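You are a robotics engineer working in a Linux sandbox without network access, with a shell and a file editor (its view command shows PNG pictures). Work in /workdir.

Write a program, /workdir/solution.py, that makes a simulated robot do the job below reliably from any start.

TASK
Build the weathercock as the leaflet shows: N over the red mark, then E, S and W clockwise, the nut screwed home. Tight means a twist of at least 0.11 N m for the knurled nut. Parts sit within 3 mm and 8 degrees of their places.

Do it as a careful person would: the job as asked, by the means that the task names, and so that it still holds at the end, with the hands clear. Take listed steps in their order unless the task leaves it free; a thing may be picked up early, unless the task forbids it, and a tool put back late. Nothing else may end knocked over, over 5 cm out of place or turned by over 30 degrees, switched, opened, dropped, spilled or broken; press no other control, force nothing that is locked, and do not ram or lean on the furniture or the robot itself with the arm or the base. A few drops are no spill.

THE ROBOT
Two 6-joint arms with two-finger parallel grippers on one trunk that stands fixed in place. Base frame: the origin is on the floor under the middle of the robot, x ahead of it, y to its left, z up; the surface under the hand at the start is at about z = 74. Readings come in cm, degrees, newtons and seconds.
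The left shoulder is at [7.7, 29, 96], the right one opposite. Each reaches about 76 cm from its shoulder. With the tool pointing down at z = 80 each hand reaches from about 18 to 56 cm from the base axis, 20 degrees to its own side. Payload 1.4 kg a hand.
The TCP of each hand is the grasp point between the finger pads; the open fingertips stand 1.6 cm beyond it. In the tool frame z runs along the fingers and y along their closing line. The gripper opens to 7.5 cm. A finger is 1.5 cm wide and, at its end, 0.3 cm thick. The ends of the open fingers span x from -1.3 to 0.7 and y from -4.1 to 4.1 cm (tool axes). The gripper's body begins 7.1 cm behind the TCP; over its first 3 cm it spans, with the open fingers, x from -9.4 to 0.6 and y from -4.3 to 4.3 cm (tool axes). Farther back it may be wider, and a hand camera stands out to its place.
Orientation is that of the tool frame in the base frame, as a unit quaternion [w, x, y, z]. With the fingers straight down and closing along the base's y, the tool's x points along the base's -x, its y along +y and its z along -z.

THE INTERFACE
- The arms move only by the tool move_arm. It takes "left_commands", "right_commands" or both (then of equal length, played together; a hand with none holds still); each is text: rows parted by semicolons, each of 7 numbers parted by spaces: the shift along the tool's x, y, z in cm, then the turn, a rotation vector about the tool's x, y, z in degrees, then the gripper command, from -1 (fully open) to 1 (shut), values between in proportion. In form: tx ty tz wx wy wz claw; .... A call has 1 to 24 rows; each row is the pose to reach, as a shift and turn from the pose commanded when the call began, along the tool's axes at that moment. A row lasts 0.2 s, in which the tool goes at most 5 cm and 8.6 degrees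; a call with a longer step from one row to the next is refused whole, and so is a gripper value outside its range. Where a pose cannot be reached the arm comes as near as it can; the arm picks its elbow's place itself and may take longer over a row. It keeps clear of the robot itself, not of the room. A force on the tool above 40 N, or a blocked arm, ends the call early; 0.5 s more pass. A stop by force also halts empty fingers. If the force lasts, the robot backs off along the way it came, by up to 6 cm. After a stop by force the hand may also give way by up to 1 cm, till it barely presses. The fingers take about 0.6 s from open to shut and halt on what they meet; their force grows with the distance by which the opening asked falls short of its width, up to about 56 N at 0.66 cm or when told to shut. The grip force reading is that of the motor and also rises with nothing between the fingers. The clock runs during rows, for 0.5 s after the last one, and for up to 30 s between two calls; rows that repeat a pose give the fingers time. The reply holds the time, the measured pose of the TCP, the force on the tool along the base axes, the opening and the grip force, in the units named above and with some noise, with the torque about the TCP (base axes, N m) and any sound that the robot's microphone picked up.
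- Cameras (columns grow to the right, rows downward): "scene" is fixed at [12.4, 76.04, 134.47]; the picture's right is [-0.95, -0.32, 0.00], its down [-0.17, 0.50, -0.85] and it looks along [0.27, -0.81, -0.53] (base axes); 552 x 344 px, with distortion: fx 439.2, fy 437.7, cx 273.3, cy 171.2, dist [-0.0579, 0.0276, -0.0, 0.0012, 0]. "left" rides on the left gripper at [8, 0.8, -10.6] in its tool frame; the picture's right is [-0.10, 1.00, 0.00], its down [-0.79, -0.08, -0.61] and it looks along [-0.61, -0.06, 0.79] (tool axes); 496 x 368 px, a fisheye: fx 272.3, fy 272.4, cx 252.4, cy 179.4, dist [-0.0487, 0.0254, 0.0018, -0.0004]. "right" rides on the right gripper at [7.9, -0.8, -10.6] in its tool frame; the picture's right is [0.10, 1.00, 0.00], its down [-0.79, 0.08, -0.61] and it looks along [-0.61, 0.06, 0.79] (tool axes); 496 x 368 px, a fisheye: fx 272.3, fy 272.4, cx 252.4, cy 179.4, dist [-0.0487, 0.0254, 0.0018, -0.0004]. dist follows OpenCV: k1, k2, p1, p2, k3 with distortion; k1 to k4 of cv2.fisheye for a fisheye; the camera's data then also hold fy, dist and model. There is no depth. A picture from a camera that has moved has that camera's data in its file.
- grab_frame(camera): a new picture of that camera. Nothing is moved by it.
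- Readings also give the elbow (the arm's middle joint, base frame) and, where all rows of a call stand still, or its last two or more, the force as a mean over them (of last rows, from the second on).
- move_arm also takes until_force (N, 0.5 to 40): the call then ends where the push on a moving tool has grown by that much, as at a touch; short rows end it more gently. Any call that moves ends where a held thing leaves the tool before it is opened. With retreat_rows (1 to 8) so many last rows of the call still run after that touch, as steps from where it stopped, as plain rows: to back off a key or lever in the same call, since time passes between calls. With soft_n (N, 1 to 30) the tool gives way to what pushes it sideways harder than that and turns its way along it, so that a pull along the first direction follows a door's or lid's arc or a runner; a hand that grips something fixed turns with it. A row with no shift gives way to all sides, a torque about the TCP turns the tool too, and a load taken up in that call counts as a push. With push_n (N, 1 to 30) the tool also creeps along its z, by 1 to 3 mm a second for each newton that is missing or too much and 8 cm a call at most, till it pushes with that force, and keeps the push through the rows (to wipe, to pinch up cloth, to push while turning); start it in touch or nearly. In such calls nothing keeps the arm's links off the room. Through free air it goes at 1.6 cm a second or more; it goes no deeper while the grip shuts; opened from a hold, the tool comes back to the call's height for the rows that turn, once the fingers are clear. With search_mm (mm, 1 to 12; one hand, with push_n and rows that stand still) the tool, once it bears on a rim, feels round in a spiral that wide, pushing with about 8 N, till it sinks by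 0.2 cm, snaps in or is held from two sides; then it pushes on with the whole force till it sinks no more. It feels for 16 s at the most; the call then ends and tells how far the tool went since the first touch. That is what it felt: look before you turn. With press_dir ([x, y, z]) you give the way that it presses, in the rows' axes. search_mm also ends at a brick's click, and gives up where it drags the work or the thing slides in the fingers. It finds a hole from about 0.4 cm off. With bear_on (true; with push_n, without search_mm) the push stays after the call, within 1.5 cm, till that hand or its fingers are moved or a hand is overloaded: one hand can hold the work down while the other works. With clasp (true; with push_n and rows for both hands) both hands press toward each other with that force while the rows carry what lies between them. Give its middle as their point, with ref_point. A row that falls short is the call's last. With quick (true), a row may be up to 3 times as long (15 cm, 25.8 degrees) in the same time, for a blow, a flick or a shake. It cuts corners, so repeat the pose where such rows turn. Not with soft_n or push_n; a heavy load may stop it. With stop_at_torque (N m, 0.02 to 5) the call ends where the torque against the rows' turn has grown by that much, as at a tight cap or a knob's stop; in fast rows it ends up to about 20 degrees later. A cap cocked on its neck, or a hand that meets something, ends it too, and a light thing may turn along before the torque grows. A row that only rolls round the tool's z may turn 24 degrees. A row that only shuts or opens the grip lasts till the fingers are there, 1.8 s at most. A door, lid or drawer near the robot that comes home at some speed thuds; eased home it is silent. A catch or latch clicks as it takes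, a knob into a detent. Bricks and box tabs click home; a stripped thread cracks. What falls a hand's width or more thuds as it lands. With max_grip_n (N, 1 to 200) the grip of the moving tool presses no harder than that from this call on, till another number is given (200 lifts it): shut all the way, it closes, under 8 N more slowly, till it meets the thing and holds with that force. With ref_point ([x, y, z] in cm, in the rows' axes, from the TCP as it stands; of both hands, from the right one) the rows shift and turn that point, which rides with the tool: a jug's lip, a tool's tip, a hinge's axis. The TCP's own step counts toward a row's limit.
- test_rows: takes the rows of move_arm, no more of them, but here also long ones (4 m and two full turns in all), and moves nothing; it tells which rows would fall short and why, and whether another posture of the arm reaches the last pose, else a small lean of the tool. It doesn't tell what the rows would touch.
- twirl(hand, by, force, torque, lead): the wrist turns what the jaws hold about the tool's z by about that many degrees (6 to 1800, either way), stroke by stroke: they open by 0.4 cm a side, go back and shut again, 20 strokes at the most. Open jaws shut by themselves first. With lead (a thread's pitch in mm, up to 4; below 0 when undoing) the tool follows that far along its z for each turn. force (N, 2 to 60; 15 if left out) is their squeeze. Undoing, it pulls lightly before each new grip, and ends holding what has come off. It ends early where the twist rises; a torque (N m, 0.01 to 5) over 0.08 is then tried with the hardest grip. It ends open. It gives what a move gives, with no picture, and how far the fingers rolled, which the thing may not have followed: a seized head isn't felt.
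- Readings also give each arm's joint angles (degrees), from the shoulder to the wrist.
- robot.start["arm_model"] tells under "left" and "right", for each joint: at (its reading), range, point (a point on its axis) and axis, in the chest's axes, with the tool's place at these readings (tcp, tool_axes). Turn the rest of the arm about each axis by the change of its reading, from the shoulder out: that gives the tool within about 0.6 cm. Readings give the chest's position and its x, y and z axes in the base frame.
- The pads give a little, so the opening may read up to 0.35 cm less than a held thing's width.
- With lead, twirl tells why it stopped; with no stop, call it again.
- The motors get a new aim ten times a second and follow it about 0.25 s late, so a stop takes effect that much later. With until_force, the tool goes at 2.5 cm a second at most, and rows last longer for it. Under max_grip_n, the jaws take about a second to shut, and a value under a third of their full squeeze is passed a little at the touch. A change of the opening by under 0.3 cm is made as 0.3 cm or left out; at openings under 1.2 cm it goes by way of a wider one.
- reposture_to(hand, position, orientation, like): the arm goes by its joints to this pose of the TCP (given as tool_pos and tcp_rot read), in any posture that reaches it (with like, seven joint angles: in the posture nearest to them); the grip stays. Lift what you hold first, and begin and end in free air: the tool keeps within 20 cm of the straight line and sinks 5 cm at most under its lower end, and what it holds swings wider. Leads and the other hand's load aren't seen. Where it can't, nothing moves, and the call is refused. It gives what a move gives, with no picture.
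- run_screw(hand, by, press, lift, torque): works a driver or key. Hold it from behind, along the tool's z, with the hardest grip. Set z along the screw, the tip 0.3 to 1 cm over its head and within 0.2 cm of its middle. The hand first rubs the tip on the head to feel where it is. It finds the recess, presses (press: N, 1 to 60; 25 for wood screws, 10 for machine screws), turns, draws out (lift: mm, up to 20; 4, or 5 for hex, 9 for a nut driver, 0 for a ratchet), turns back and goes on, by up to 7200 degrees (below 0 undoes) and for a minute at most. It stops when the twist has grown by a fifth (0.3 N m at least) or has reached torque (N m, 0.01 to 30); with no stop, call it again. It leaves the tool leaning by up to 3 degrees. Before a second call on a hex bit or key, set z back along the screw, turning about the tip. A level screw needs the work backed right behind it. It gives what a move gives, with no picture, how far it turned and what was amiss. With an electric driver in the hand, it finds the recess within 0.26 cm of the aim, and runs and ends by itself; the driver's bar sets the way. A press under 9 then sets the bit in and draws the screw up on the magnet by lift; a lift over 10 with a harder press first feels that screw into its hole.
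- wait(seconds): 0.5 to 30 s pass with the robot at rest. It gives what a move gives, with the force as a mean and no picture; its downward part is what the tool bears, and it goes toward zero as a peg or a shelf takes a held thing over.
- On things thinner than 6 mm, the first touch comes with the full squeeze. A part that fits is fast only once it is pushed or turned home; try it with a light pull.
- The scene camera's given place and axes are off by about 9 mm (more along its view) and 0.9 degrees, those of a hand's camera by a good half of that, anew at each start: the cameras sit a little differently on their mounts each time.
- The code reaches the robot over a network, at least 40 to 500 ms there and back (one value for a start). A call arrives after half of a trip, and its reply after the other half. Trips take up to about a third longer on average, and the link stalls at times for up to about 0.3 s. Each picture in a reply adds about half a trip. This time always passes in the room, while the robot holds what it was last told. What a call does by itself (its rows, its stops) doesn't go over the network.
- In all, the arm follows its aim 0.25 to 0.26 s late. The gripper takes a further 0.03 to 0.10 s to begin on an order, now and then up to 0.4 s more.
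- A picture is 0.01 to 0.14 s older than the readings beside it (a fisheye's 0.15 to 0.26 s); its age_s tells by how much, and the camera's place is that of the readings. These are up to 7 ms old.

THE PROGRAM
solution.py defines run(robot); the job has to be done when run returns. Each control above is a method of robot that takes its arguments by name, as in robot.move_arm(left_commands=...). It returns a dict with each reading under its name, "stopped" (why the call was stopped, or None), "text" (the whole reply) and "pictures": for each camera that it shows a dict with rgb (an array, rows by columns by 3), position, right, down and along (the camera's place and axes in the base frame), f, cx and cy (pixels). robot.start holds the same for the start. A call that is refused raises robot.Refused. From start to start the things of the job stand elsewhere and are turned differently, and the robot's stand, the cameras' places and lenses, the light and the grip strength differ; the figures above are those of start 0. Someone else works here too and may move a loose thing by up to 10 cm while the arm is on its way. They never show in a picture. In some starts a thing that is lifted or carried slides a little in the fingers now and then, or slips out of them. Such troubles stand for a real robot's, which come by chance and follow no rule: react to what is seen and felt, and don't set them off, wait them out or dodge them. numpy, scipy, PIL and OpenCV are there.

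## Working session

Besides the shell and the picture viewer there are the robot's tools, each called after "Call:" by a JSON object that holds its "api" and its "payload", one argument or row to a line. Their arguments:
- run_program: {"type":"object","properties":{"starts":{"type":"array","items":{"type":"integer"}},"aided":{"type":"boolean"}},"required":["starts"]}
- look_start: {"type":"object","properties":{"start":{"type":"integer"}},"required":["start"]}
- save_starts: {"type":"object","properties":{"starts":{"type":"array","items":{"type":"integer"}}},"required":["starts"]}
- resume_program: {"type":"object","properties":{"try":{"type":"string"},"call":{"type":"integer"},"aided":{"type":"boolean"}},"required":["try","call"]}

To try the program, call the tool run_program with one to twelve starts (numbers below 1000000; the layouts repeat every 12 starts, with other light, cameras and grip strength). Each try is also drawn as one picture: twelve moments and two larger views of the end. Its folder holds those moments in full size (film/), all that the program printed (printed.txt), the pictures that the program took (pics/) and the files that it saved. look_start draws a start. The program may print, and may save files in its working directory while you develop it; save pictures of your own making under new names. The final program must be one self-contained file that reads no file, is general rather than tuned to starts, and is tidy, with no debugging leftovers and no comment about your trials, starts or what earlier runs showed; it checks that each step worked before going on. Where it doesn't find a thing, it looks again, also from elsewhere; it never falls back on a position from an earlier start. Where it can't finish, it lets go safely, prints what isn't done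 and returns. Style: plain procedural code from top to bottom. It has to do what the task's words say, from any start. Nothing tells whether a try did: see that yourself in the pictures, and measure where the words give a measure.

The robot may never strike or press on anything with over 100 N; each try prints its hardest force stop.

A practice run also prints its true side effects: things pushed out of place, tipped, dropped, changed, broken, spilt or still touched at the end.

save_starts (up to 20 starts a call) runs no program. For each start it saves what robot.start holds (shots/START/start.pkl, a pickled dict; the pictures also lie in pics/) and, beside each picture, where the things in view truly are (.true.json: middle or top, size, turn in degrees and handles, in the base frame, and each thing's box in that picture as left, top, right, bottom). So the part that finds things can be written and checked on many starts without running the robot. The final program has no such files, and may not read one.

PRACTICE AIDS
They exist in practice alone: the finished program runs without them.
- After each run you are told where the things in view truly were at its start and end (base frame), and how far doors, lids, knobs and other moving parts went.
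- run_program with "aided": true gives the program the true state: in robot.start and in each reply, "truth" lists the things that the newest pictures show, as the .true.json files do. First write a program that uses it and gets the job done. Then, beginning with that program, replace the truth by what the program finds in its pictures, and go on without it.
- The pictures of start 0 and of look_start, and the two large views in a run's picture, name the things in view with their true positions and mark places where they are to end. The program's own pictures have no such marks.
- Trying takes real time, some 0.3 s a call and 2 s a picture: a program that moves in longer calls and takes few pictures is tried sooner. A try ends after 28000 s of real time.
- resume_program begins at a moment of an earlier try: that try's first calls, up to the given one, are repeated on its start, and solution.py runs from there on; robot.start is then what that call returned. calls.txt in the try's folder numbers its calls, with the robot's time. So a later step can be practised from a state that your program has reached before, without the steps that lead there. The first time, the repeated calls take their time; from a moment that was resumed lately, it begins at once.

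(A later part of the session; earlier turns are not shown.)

View /workdir/v/a.png

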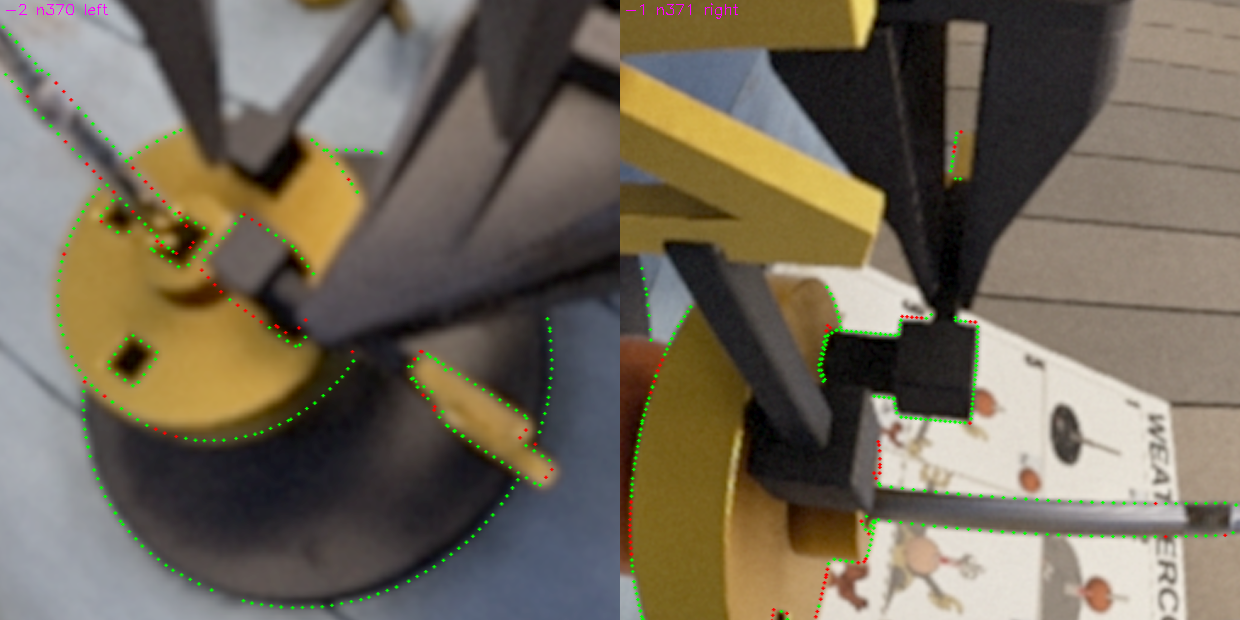

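```bash
cd /workdir; ls; wc -l src/*.py; cat build.sh
```

```text
__pycache__
a.txt
all0.pkl
b.txt
build.sh
d_a.py
d_cal.py
d_full.py
dbg.py
design.py
dev_base.py
dev_cal.py
e2.py
e3.py
e4.py
e5.py
e6.py
explore_lib.py
fit3.pkl
fitk.py
fitk2.py
fitk3.py
kin.py
lag.py
layouts.py
lib.py
mk.sh
mont.py
pics
plot.py
poses0.pkl
rect.py
runs
sfm.py
sfm2.py
sheet.py
shots
solution.py
src
start0
t1.py
t10.py
t11.py
t12.py
t13.py
t14.py
t15.py
t16.py
t2.py
t3.py
t4.py
t5.py
t6.py
t7.py
t8.py
t9.py
t_cal.py
t_cal2.py
t_cal3.py
t_fit.py
t_sheet.py
tune.py
v
  190 src/a_geometry.py
  175 src/b_motion.py
   71 src/c_camera.py
  166 src/d_shapes.py
  201 src/f_fitting.py
  111 src/g_paths.py
  218 src/h_calibration.py
  197 src/i_finding.py
  209 src/j_planning.py
   37 src/k_looking.py
  201 src/l_handling.py
   92 src/m_nut.py
  138 src/n_main.py
 2006 total
#!/bin/bash
# ./build.sh            -> final program (lines ending in "# DBG" dropped);  ./build.sh tail.py -> program with a dev tail
cd /workdir
if [ -z "$1" ]; then cat src/*.py | grep -v '# DBG$' > solution.py; else cat src/*.py dev_base.py "$@" > solution.py; fi
cat src/*.py > lib.py
python3 -m py_compile solution.py
```

```bash
cd /workdir; cat src/a_geometry.py src/b_motion.py src/c_camera.py src/d_shapes.py
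```

```text
"""Builds the weathercock with two arms that calibrate themselves from their hand cameras.

Lengths are in cm and angles in degrees. A pose is a 4 x 4 matrix in the base frame.
"""
import itertools
import math

import cv2
import numpy as np
from scipy import optimize, sparse
from scipy.spatial import ConvexHull
from scipy.spatial.transform import Rotation

TABLE = 74.0
HANDS = ("left", "right")
SIDE = {"left": 1, "right": -1}
OTHER = {"left": "right", "right": "left"}


class Failed(Exception):
    """A step did not work; the text says which and why."""


# ---------------------------------------------------------------- poses

def shift(x=0.0, y=0.0, z=0.0):
    pose = np.eye(4)
    pose[:3, 3] = x, y, z
    return pose


def turn(axis, angle):
    """A turn about the axis "x", "y" or "z"."""
    i, j = {"x": (1, 2), "y": (2, 0), "z": (0, 1)}[axis]
    c, s = math.cos(math.radians(angle)), math.sin(math.radians(angle))
    pose = np.eye(4)
    pose[i, i], pose[i, j], pose[j, i], pose[j, j] = c, -s, s, c
    return pose


def twist(step):
    """The pose of a shift (three numbers) and a rotation vector (three more)."""
    pose = shift(*step[:3])
    pose[:3, :3] = cv2.Rodrigues(np.radians(np.array(step[3:], float)))[0]
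    return pose


def untwist(pose):
    return np.r_[pose[:3, 3], Rotation.from_matrix(pose[:3, :3]).as_rotvec(degrees=True)]


def inverse(pose):
    return np.linalg.inv(pose)


def carry(pose, points):
    return np.asarray(points, float) @ pose[:3, :3].T + pose[:3, 3]


def about(point, move):
    """The move, given in base axes, made about a point."""
    return shift(*point) @ move @ shift(*-np.asarray(point, float))


def length(vectors):
    return np.linalg.norm(vectors, axis=-1)


def unit(vectors):
    return vectors / (length(vectors)[..., None] + 1e-12)


def wrap(angle, period=360.0):
    return (angle + period / 2) % period - period / 2


def heading(vector):
    return math.degrees(math.atan2(vector[1], vector[0]))


def angle_between(a, b):
    return math.degrees(math.acos(np.clip(unit(np.asarray(a, float)) @ unit(np.asarray(b, float)), -1, 1)))


def gap_between(a, b):
    """How far two poses are apart: distance and angle."""
    step = untwist(inverse(a) @ b)
    return length(step[:3]), length(step[3:])


def tool_pose(point, azimuth, tilt, roll=0.0):
    """The tool at a point, its fingers leaning by tilt from straight down toward the azimuth."""
    return shift(*point) @ turn("z", azimuth) @ turn("y", 180 - tilt) @ turn("z", roll)


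# ---------------------------------------------------------------- the arms' kinematics

LOW = np.array([-148.0, -88, 2, -88, 2, -118])
HIGH = np.array([173.0, 118, 175, 88, 178, 118])
UPPER_ARM, FOREARM = 26.4, math.hypot(6, 24.5)
STRAIGHT = math.degrees(math.atan2(6, 24.5))
WRIST_TO_TOOL = shift(4.4, 0, 16.63)
LINK_MASS = np.array([1.4, 1.0, 0.45, 0.4, 0.7])
FLEX = np.array([0, 0.03, 0.07, 0.35, 0.75, 0])
SLACK = np.array([0, 0, 0, 0.12, 0, 0])
arms = {hand: {"stand": np.eye(4), "offset": np.zeros(6), "flex": FLEX.copy(), "slack": SLACK.copy(),
               "load": 0.0} for hand in HANDS}


def chain(hand, q):
    """The frames of the six joints and of the tool."""
    s = SIDE[hand]
    frames = [shift(6, 30 * s, 96) @ turn("z", -s * q[0])]
    frames.append(frames[-1] @ shift(2, 0, 0) @ turn("y", q[1]))
    frames.append(frames[-1] @ shift(0, 0, UPPER_ARM) @ turn("y", q[2]))
    frames.append(frames[-1] @ shift(-6, 0, 24.5) @ turn("y", q[3]))
    frames.append(frames[-1] @ shift(0, 0, 7.4) @ turn("x", -s * (q[4] - 90)))
    frames.append(frames[-1] @ turn("z", -s * q[5]))
    frames.append(frames[-1] @ WRIST_TO_TOOL)
    return np.array(frames)


def joint_axes(hand, frames):
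    s = SIDE[hand]
    return frames[np.arange(6), :3, [2, 1, 1, 1, 0, 2]] * np.array([-s, 1, 1, 1, -s, -s])[:, None]


def jacobian(hand, frames, point):
    """Shift of a point on the hand (rows 0 to 2) and its turn (rows 3 to 5) for a degree of each joint."""
    axes = joint_axes(hand, frames)
    return np.vstack([np.radians(np.cross(axes, point - frames[:6, :3, 3])).T, axes.T])


def joints_of(hand, poses):
    """The joint angles that give a tool pose or an array of them; beyond the reach the elbow is stretched."""
    s = SIDE[hand]
    x, y, z = np.moveaxis(poses[..., :3, :] @ np.r_[-WRIST_TO_TOOL[:3, 3], 1] - (6, 30 * s, 96), -1, 0)
    swing = np.arctan2(y, x)
    axes = np.moveaxis((poses[..., 0, :3] + 1j * poses[..., 1, :3]) * np.exp(-1j * swing)[..., None], -1, 0)
    pitch = np.arctan2(axes[2].real, poses[..., 2, 2])
    pitch = pitch + 2 * math.pi * (pitch < -0.5)
    out, up = np.hypot(x, y) - 2 - 7.4 * np.sin(pitch), z - 7.4 * np.cos(pitch)
    bend = np.arccos(np.clip((out ** 2 + up ** 2 - UPPER_ARM ** 2 - FOREARM ** 2) / (2 * UPPER_ARM * FOREARM), -1, 1))
    shoulder = np.arctan2(out, up) - np.arctan2(FOREARM * np.sin(bend), UPPER_ARM + FOREARM * np.cos(bend))
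    elbow = bend + math.radians(STRAIGHT)
    yaw = math.pi / 2 + s * np.arcsin(np.clip(axes[2].imag, -1, 1))
    roll = -s * np.arctan2(axes[0].imag, axes[1].imag)
    return np.degrees(np.stack([-s * swing, shoulder, elbow, pitch - shoulder - elbow, yaw, roll], -1))


def weight_torque(hand, q):
    """The torque of the arm's weight on each joint, in N m."""
    frames = chain(hand, q)
    at = frames[:, :3, 3]
    middles = np.array([(at[1] + at[2]) / 2, (at[2] + at[3]) / 2, (at[3] + at[4]) / 2, at[4],
                        carry(frames[5], [0.5, 0, 7]), at[6]])
    mass = np.triu(np.ones((6, 6)), -1) * np.r_[LINK_MASS, arms[hand]["load"]]
    lever = mass @ middles - mass.sum(1)[:, None] * at[:6]
    axes = joint_axes(hand, frames)
    return 0.0981 * (lever[:, 0] * axes[:, 1] - lever[:, 1] * axes[:, 0])


def sag(hand, q):
    """How far the links hang past the motors under their weight."""
    torque = weight_torque(hand, q)
    return arms[hand]["flex"] * torque + arms[hand]["slack"] * np.tanh(torque / 0.03)


def true_chain(hand, q, play=0.0):
    """The frames of the links where they truly are, at the readings q."""
    return arms[hand]["stand"] @ chain(hand, q + arms[hand]["offset"] + sag(hand, q) + play)


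def rough_readings(hand, poses):
    """The joint readings for true tool poses, leaving out the sag."""
    return joints_of(hand, inverse(arms[hand]["stand"]) @ poses) - arms[hand]["offset"]


def readings_for(hand, pose):
    """The joint readings at which the tool truly has the pose."""
    q = rough_readings(hand, pose)
    return q - sag(hand, q) - arms[hand]["stance"]["play"]


def joint_room(hand, q):
    """Degrees left to the nearest joint's end, to the stretched elbow or to the wrist's dead point."""
    stretch = q[..., 2] + min(0, arms[hand]["offset"][2]) - STRAIGHT - 4
    return np.minimum(np.minimum(q - LOW, HIGH - q).min(-1), np.minimum(stretch / 2, 80 - abs(q[..., 4] - 90)))


# ---------------------------------------------------------------- moving

FRICTION = np.array([(0.29, 0.17, 0.1, 0.31, 0.42, 0.34), (0, 0.085, 0.07, 0.24, 0.4, 0)])
LEAST_STEP = np.array([0.35, 0.5, 0.7, 0.9, 0.9, 0.9])
BACKLASH = 0.16
WIDEST = 7.5
link = {}


def take_stance(hand, play):
    """Notes how the arm stands now; pictures share that note till the arm moves again."""
    arm = arms[hand]
    arm["stance"] = {"q": arm["q"], "gap": arm["gap"], "play": play, "frames": true_chain(hand, arm["q"], play)}


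def read(reply, hand):
    """Takes an arm's readings out of a reply; the tool's position refines the rounded joint angles.

    The first joint has backlash: the arm's swing follows its motor only once that is taken up.
    """
    arm = arms[hand]
    q = np.array(reply[hand + "_joint angles"], float)[[0, 1, 3, 4, 5, 6]]
    frames = chain(hand, q)
    moves = jacobian(hand, frames, frames[6, :3, 3])[:3]
    miss = np.array(reply[hand + "_tool_pos"]) - frames[6, :3, 3]
    q += moves.T @ np.linalg.solve(moves @ moves.T + 0.01 * np.eye(3), miss)
    arm["motor"] = q.copy()
    q[0] = np.clip(arm.get("swing", q[0]), q[0] - BACKLASH, q[0] + BACKLASH)
    arm.update(q=q, swing=q[0], gap=reply[hand + "_finger_gap"], reply=reply)
    take_stance(hand, arm["stance"]["play"] if "stance" in arm else np.zeros(6))


def connect(robot):
    link["robot"] = robot
    for hand, arm in arms.items():
        read(robot.start, hand)
        arm.update(aim=arm["q"].copy(), way=np.zeros(6), bias=np.zeros(6), opening=WIDEST)


def tool(hand):
    """Where the tool truly is."""
    return arms[hand]["stance"]["frames"][6]


def send(hand, aims, **options):
    """Plays a list of joint aims as rows."""
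    arm = arms[hand]
    poses = [chain(hand, arm["aim"])[6]]
    steps = []
    for before, after in zip([arm["aim"]] + aims, aims):
        distance, angle = gap_between(poses[-1], chain(hand, after)[6])
        count = max(1, math.ceil(max(distance / 4.2, angle / 7.5)))
        for k in range(1, count + 1):
            steps.append(before + (after - before) * k / count)
            poses.append(chain(hand, steps[-1])[6])
    claw = 1 - 2 * arm["opening"] / WIDEST
    for first in range(0, len(steps), 24):
        rows = [np.r_[untwist(inverse(poses[first]) @ pose), claw] for pose in poses[first + 1:first + 25]]
        text = "; ".join(" ".join("%.4f" % value for value in row) for row in rows)
        reply = link["robot"].move_arm(**{hand + "_commands": text}, **options)
        read(reply, hand)
        arm["aim"] = steps[first + len(rows) - 1]
        if reply["stopped"] or any("out of reach" in key for key in reply):
            arm.update(aim=arm["motor"].copy(), way=np.zeros(6))
            raise Failed("the %s arm did not get there (%s)" % (hand, reply["stopped"] or "out of reach"))


def friction(hand, q):
    """How far a joint's aim has to lead before it moves; that grows with the weight on it."""
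    return FRICTION[0] + FRICTION[1] * abs(weight_torque(hand, q))


def follow(hand, path, **options):
    """Runs through joint readings, each joint's aim leading by its friction in the way that it goes."""
    arm = arms[hand]
    here, way, aims = arm["q"].copy(), arm["way"].copy(), []
    for q in path:
        moving = abs(q - here) > 0.025
        way = np.where(moving, np.sign(q - here), way)
        if not aims and (way != arm["way"]).any():
            aims.append(here + arm["bias"] + 0.8 * friction(hand, here) * way)
        if moving[0] and way[0] * (here[0] - arm["swing"]) < 0:
            arm["swing"] = here[0]
        here = np.where(moving, q, here)
        aims.append(q + arm["bias"] + friction(hand, q) * way)
    aims = [np.clip(aim, LOW + 0.3, HIGH - 0.3) for aim in aims]
    for aim in aims:
        aim[2] = max(aim[2], STRAIGHT + 3)
    arm["way"] = way
    send(hand, aims + aims[-1:], **options)


def learn_bias(hand, share=1.0):
    """In free air, what the joints lag beyond their friction is a bias of the motors."""
    arm = arms[hand]
    arm["bias"] += share * (arm["aim"] - arm["q"] - friction(hand, arm["q"]) * arm["way"] - arm["bias"])


def eased(count):
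    """Shares of a move that starts and ends gently."""
    return (1 - np.cos(math.pi * np.arange(1, count + 1) / count)) / 2


def between(start, end, share):
    return start @ twist(untwist(inverse(start) @ end) * share)


def glide(hand, pose, speed=6.0, **options):
    """Moves the tool to a pose in a straight line, at about so many cm a second."""
    distance, angle = gap_between(tool(hand), pose)
    count = 1 + math.ceil(5 * max(distance, angle / 4) / speed)
    follow(hand, [readings_for(hand, between(tool(hand), pose, share)) for share in eased(count)], **options)


def grip(hand, opening, force=200):
    """Opens or shuts the fingers, pressing with so many newtons at most; gives their gap."""
    arm = arms[hand]
    arm["opening"] = opening
    send(hand, [arm["aim"]] * 3, max_grip_n=force)
    return arm["gap"]


def joint_steps(hand, frames, point, wish, slack, least=0, way=None):
    """Steps of the joints, none shorter than least, that shift and turn a point of the hand about as wished.

    With way, joints that would have to turn back are avoided.
    """
    scale = np.repeat(slack, 3)
    moves = jacobian(hand, frames, point) / scale[:, None]
    risk = np.zeros(6) if way is None else (0.14 * length(moves.T)) ** 2
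    trials = [(signs, *optimize.nnls(moves * signs, wish / scale - moves @ (signs * least)))
              for signs in np.array(list(itertools.product((-1, 1), repeat=6)))]
    signs, more, _ = min(trials, key=lambda trial: trial[2] ** 2 + risk @ (trial[0] != way))
    return signs, least + more


def miss_of(pose, goal):
    """The shift and the turn, in base axes, that take a pose to the goal."""
    return np.r_[goal[:3, 3] - pose[:3, 3], untwist(goal @ inverse(pose))[3:]]


def nudge(hand, point, move):
    """Shifts and turns a point of the hand a little, by one step of the motors' aims."""
    arm = arms[hand]
    way, steps = joint_steps(hand, arm["stance"]["frames"], point, move, (0.02, 0.4), way=arm["way"])
    aim = arm["aim"] + way * (steps + 0.8 * friction(hand, arm["q"]) * abs(way - arm["way"]))
    arm["way"] = way
    send(hand, [np.clip(aim, LOW + 0.3, HIGH - 0.3)] * 2)


def settle(hand, pose, within):
    """Creeps up on a pose in free air."""
    for _ in range(6):
        miss = miss_of(tool(hand), pose)
        if length(miss[:3]) < within and length(miss[3:]) < 1.5:
            break
        nudge(hand, tool(hand)[:3, 3], miss)


def descend(hand, pose, point, heights):
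    """Brings a point of the tool straight down to where the pose has it, halting at the heights over that.

    The tool turns a little meanwhile so that every joint keeps moving one way, which makes its lag steady.
    """
    arm = arms[hand]
    way, steps = joint_steps(hand, true_chain(hand, readings_for(hand, pose)), carry(pose, point),
                             -np.eye(6)[2], (0.05, 1.0), LEAST_STEP)
    for height in heights:
        change = readings_for(hand, pose) - height * way * steps - arm["q"]
        change *= (change * way > 0) | (height > 1.5)
        follow(hand, [arm["q"] + change * share for share in np.linspace(0, 1, 4 + int(abs(change).max()))[1:]])
        if height > 0.4:
            learn_bias(hand, 0.5)


# ---------------------------------------------------------------- the hand cameras

def learn_cameras(start):
    """Takes each hand camera's lens and its stated place on the gripper from the first pictures."""
    for hand, arm in arms.items():
        picture = start["pictures"][hand]
        camera, given = shift(*picture["position"]), shift(*start[hand + "_tool_pos"])
        camera[:3, :3] = Rotation.from_matrix(np.c_[picture["right"], picture["down"], picture["along"]]).as_matrix()
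        given[:3, :3] = Rotation.from_quat(np.roll(start[hand + "_tcp_rot"], -1)).as_matrix()
        arm["mount"] = inverse(given) @ camera
        arm["lens"] = {"focus": np.array([picture["f"], picture["fy"]]), "size": picture["rgb"].shape[1::-1],
                       "middle": np.array([picture["cx"], picture["cy"]]), "bend": np.array(picture["dist"])}


def bent(lens, angle):
    k, square = lens["bend"].tolist(), angle * angle
    return 1 + square * (k[0] + square * (k[1] + square * (k[2] + square * k[3])))


def to_pixels(lens, points):
    """Where points, given in the camera's frame, show in its picture."""
    out = np.hypot(points[..., 0], points[..., 1]) + 1e-9
    angle = np.arctan2(out, points[..., 2])
    return lens["middle"] + lens["focus"] * points[..., :2] * (angle * bent(lens, angle) / out)[..., None]


def to_rays(lens, pixels):
    flat = (np.asarray(pixels, float) - lens["middle"]) / lens["focus"]
    out = length(flat) + 1e-9
    angle = out
    for _ in range(6):
        angle = out / bent(lens, angle)
    return np.concatenate([flat * (np.sin(angle) / out)[..., None], np.cos(angle)[..., None]], -1)


def project(view, points):
    return to_pixels(view["lens"], carry(inverse(view["camera"]), points))


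def cast(view, pixels, height=TABLE):
    """Where the rays through pixels meet a level plane."""
    rays = to_rays(view["lens"], pixels) @ view["camera"][:3, :3].T
    eye = view["camera"][:3, 3]
    return eye + rays * ((height - eye[2]) / np.minimum(rays[..., 2], -1e-3))[..., None]


def sample(image, pixels):
    """The image's values at an array of pixels, which has two leading axes."""
    return cv2.remap(image, np.ascontiguousarray(pixels, np.float32), None, cv2.INTER_LINEAR)


def place_view(view):
    """Works out the arms' links and the view's camera from the readings, with the play that the joints had."""
    for hand, stance in view["stances"].items():
        stance["frames"] = true_chain(hand, stance["q"], stance["play"])
    view["camera"] = view["stances"][view["hand"]]["frames"][6] @ arms[view["hand"]]["mount"]


def stances_now():
    return {hand: arm["stance"] for hand, arm in arms.items()}


def look(hand):
    """A new view from the hand's camera."""
    rgb = link["robot"].grab_frame(camera=hand)["pictures"][hand]["rgb"]
    view = {"hand": hand, "rgb": rgb, "image": rgb.astype(np.float32), "lens": arms[hand]["lens"],
            "stances": stances_now()}
    place_view(view)
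    return view


# ---------------------------------------------------------------- shapes, each a set of convex pieces

def block(xs, ys, zs):
    return np.array(list(itertools.product(xs, ys, zs)), float)


def lathe(*profile, sides=24):
    """Corners of a body turned about z; the profile is pairs of radius and height."""
    angles = (np.arange(sides) + 0.5) * 2 * math.pi / sides
    return np.array([(r * math.cos(a), r * math.sin(a), z) for r, z in profile for a in angles])


def square(*profile):
    """Corners of a body with a square section; the profile is pairs of width and height."""
    return lathe(*[(width / math.sqrt(2), z) for width, z in profile], sides=4)


def plate(thickness, *outline):
    """Corners of an upright plate with an outline in x and z."""
    return np.array([(x, y, z) for x, z in outline for y in (-thickness / 2, thickness / 2)])


def ball(radius, height):
    most = math.asin(height / 2 / radius)
    return lathe(*[(radius * math.cos(a), height / 2 + radius * math.sin(a)) for a in np.linspace(-most, most, 9)],
                 sides=20)


def strokes(width, *lines):
    """The plates of a letter at the end of a compass arm."""
    plates = []
    for line in lines:
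        for a, b in zip(np.array(line[:-1], float), np.array(line[1:], float)):
            along = unit(b - a) * width / 2
            across, a, b = along[::-1] * (1, -1), a + LETTER_MIDDLE - 0.6 * along, b + LETTER_MIDDLE + 0.6 * along
            plates.append(plate(ROD_WIDTH, a + across, a - across, b + across, b - across))
    return plates


def convex(corners):
    """The planes of a convex hull, and its edges with the normals of the faces that meet there."""
    hull = ConvexHull(corners)
    faces, edges = hull.equations, []
    for face, (triangle, neighbours) in enumerate(zip(hull.simplices, hull.neighbors)):
        for k, other in enumerate(neighbours):
            if other > face and faces[face, :3] @ faces[other, :3] < 0.9999:
                edges.append(np.r_[corners[np.delete(triangle, k)], faces[[face, other], :3]])
    return faces[np.unique(faces.round(4), axis=0, return_index=True)[1]], np.array(edges)


def make_shape(**pieces):
    """A shape from lists of convex pieces, one list for each material."""
    corners = [piece for group in pieces.values() for piece in group]
    planes, edges = zip(*map(convex, corners))
    every = np.vstack(corners)
    middle = (every.min(0) + every.max(0)) / 2
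    return {"pieces": corners, "corners": every, "middle": middle, "radius": length(every - middle).max(),
            "material": np.array([material for material, group in pieces.items() for _ in group]),
            "planes": np.vstack(planes), "first": np.cumsum([0] + [len(group) for group in planes[:-1]]),
            "edges": np.vstack(edges), "edge piece": np.repeat(np.arange(len(edges)), [len(group) for group in edges])}


def bore(width, *heights, sides=16):
    """The dark mouths of a hole along z."""
    radius = width / 2 * (math.sqrt(2) if sides == 4 else 1)
    return [lathe((radius, z - 0.02), (radius, z + 0.02), sides=sides) for z in heights]


def outside(shape, points):
    """About how far points, in the shape's frame, lie outside it."""
    beyond = shape["planes"][:, :3] @ points.T + shape["planes"][:, 3:]
    return np.maximum.reduceat(beyond, shape["first"]).min(0)


def skin(shape):
    """Points spread over the shape's surface."""
    if "skin" not in shape:
        step, points = np.clip(shape["radius"] / 20, 0.3, 1.0), []
        for piece in shape["pieces"]:
            for a, b, c in piece[ConvexHull(piece).simplices]:
                count = math.ceil(1.5 * max(length(a - b), length(b - c), length(c - a)) / step)
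                u, v = np.array(np.triu_indices(count + 1))[:, :, None] / count
                points.append(a * u + b * (v - u) + c * (1 - v))
        points = np.vstack(points)
        shape["skin"] = points[np.unique((points / step).round(), axis=0, return_index=True)[1]]
    return shape["skin"]


ROD_WIDTH, LETTER_MIDDLE, SOCKET_OUT = 0.5, np.array([6.6, 0.8]), 3.1
LETTERS = {"N": [[(-1.1, -1.5), (-1.1, 1.5), (1.1, -1.5), (1.1, 1.5)]],
           "E": [[(1.1, 1.5), (-1.1, 1.5), (-1.1, -1.5), (1.1, -1.5)], [(-1.1, 0), (0.6, 0)]],
           "S": [[(1.1, 1.05), (0.5, 1.5), (-0.5, 1.5), (-1.1, 1.05), (-1.1, 0.45), (-0.5, 0), (0.5, 0), (1.1, -0.45),
                  (1.1, -1.05), (0.5, -1.5), (-0.5, -1.5), (-1.1, -1.05)]],
           "W": [[(-1.3, 1.5), (-0.6, -1.5), (0, 0.6), (0.6, -1.5), (1.3, 1.5)]]}
SHAPES = {
    "foot": make_shape(
        black=[lathe((7.5, 0), (7.5, 1.0), sides=40), lathe((2.35, 1.0), (1.5, 2.4))],
        steel=[square((1.1, 2.4), (1.1, 9.4), (0.7, 10.0)), lathe((0.35, 9.9), (0.35, 17.3), sides=12),
               lathe((0.3, 17.3), (0.3, 19.2), (0.04, 19.6), sides=12)],
        red=[np.array([(x, y, z) for x, y in ((-7.3, 0), (-5.8, 1.2), (-5.8, -1.2)) for z in (0.7, 1.03)])]),
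    "large ball": make_shape(copper=[ball(2.6, 4.6)], hole=bore(1.7, 0, 4.6)),
    "hub": make_shape(
        gold=[lathe((4.3, 0), (4.3, 1.6), sides=32), lathe((1.3, 1.6), (1.3, 3.0))],
        hole=bore(1.16, 0, 3.0, sides=4) + [carry(turn("z", a) @ shift(SOCKET_OUT), bore(1.06, 1.6, sides=4)[0])
                                           for a in (0, 90, 180, 270)]),
    "small ball": make_shape(copper=[ball(1.8, 3.2)], hole=bore(0.8, 0, 3.2)),
    "ring": make_shape(white=[lathe((1.2, 0), (1.2, 0.8))], hole=bore(0.8, 0, 0.8)),
    "arrow": make_shape(
        black=[lathe((1.2, 0), (1.2, 2.4))] + [block((s * 1.15, s * 7.3), (-0.3, 0.3), (0.9, 1.5)) for s in (-1, 1)],
        gold=[plate(0.5, (6.6, 0), (6.6, 2.4), (10.2, 1.2))]
        + [plate(0.5, (-5.2, 1.2), (-6.0, z), (-10.2, z), (-9.4, 1.2)) for z in (0, 2.4)],
        hole=bore(0.8, 0, 2.4)),
    "nut": make_shape(gold=[lathe((1.4, 0), (1.4, 1.2))], hole=bore(0.7, 0, 1.2)),
    "cockerel": make_shape(
        copper=[lathe((1.6, 0), (1.6, 2.0), (0.6, 2.6)), plate(0.8, (-0.5, 2.4), (0.5, 2.4), (1.0, 3.7), (-1.0, 3.7)),
                plate(0.8, (-1.0, 3.65), (1.0, 3.6), (2.0, 4.05), (2.75, 4.7), (3.0, 5.5), (3.1, 6.8), (0.4, 6.85),
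                      (-1.2, 6.6), (-3.0, 4.9)),
                plate(0.8, (1.3, 6.8), (3.1, 6.8), (3.7, 7.6), (3.7, 8.8), (2.9, 9.4), (2.1, 8.5)),
                plate(0.8, (2.1, 8.5), (3.4, 9.0), (3.2, 10.0), (2.4, 10.25), (1.8, 9.7)),
                plate(0.8, (-1.0, 6.6), (-1.55, 7.9), (-2.4, 8.8), (-3.4, 9.0), (-4.4, 8.5), (-5.2, 7.4), (-5.65, 5.8),
                      (-3.5, 4.2), (-2.9, 4.9))],
        hole=bore(0.7, 0)),
    "rack": make_shape(wood=[block((-10, 10), (-3.3, 0.7), (0, 2.4)), block((-10, 10), (2.3, 3.3), (0, 2.9)),
                             block((-10, 10), (0.7, 2.3), (0, 0.6))]),
    "leaflet": make_shape(white=[plate(43, (0, 0.3), (18, 26.6), (18.3, 26.4), (0.4, 0))],
                          stand=[plate(30, (3, 0), (12, 13), (19, 0))]),
    "unknown": make_shape(white=[block((17, 100), (-70, 70), (0, 11)), block((44, 100), (-25, 35), (0, 19.7)),
                                 plate(70, (69, 0), (88, 27), (100, 0))]),
}
for letter, lines in LETTERS.items():
    SHAPES[letter] = make_shape(
        black=[square((1.6, 0), (1.6, 1.6)), square((0.8, -1.6), (1.0, -1.4), (1.0, 0)),
               block((0.8, 5.5), (-ROD_WIDTH / 2, ROD_WIDTH / 2), (0.55, 1.05))],
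        gold=strokes(0.55, *lines))

FINGER = [block((-0.45, 0.62), (0, 0.22), [1.58]), block((-1.8, 0.6), (0, 0.45), [0]),
          block((-4.7, 0.55), (0.1, 1.5), [-3]),
          np.vstack([block([-9.3], (0.2, 2.3), [-5.2]), block((-9.3, 0.5), (0.2, 2.4), (-5.5, -6.9))])]
PALM = [block((-9.7, 0.9), (-4.6, 4.6), (-8.9, -5.9)), block((-9.7, -7), (-3.5, 3.5), (-11.3, -8.6)),
        lathe((3.4, -8.6), (3.4, -20), sides=8) - (4.4, 0, 0), block((-1.5, 8), (-1.2, 1.2), (-13.2, -11.6)),
        carry(shift(8.8, 0, -12.3) @ turn("y", -37.5), block((-1.5, 1.5), (-2.4, 2.4), (-1.5, 1.15)))]
PALM_SHAPE = make_shape(black=PALM)
LINKS = {1: make_shape(black=[lathe((4.2, -3), (4.2, 30), sides=8)]),
         2: make_shape(black=[block((-9.5, 3.5), (-3.5, 3.5), (-3.5, 6)), block((-9.5, -2.5), (-3.5, 3.5), (6, 27.5))]),
         3: make_shape(black=[block((-9, 3.5), (-3.5, 3.5), (-2, 10.9))])}
TRUNK = make_shape(black=[block((-10, 17), (-46.5, 46.5), (81, 87.5)), lathe((5, 87), (5, 150), sides=8) - (5, 0, 0),
                          block((-12, 10), (-9, 9), (132, 155))])
grippers = {}


def finger_pieces(gap):
    return [(np.vstack(FINGER[k:k + 2]) + (0, gap / 2, 0)) * (1, s, 1) for k in range(3) for s in (-1, 1)]


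def fingers_shape(gap):
    return make_shape(black=finger_pieces(gap)[:4])


def gripper(gap):
    """The gripper's shape in the tool's frame."""
    gap = round(max(0.0, gap) * 20) / 20
    if gap not in grippers:
        grippers[gap] = make_shape(black=PALM + finger_pieces(gap))
    return grippers[gap]
```

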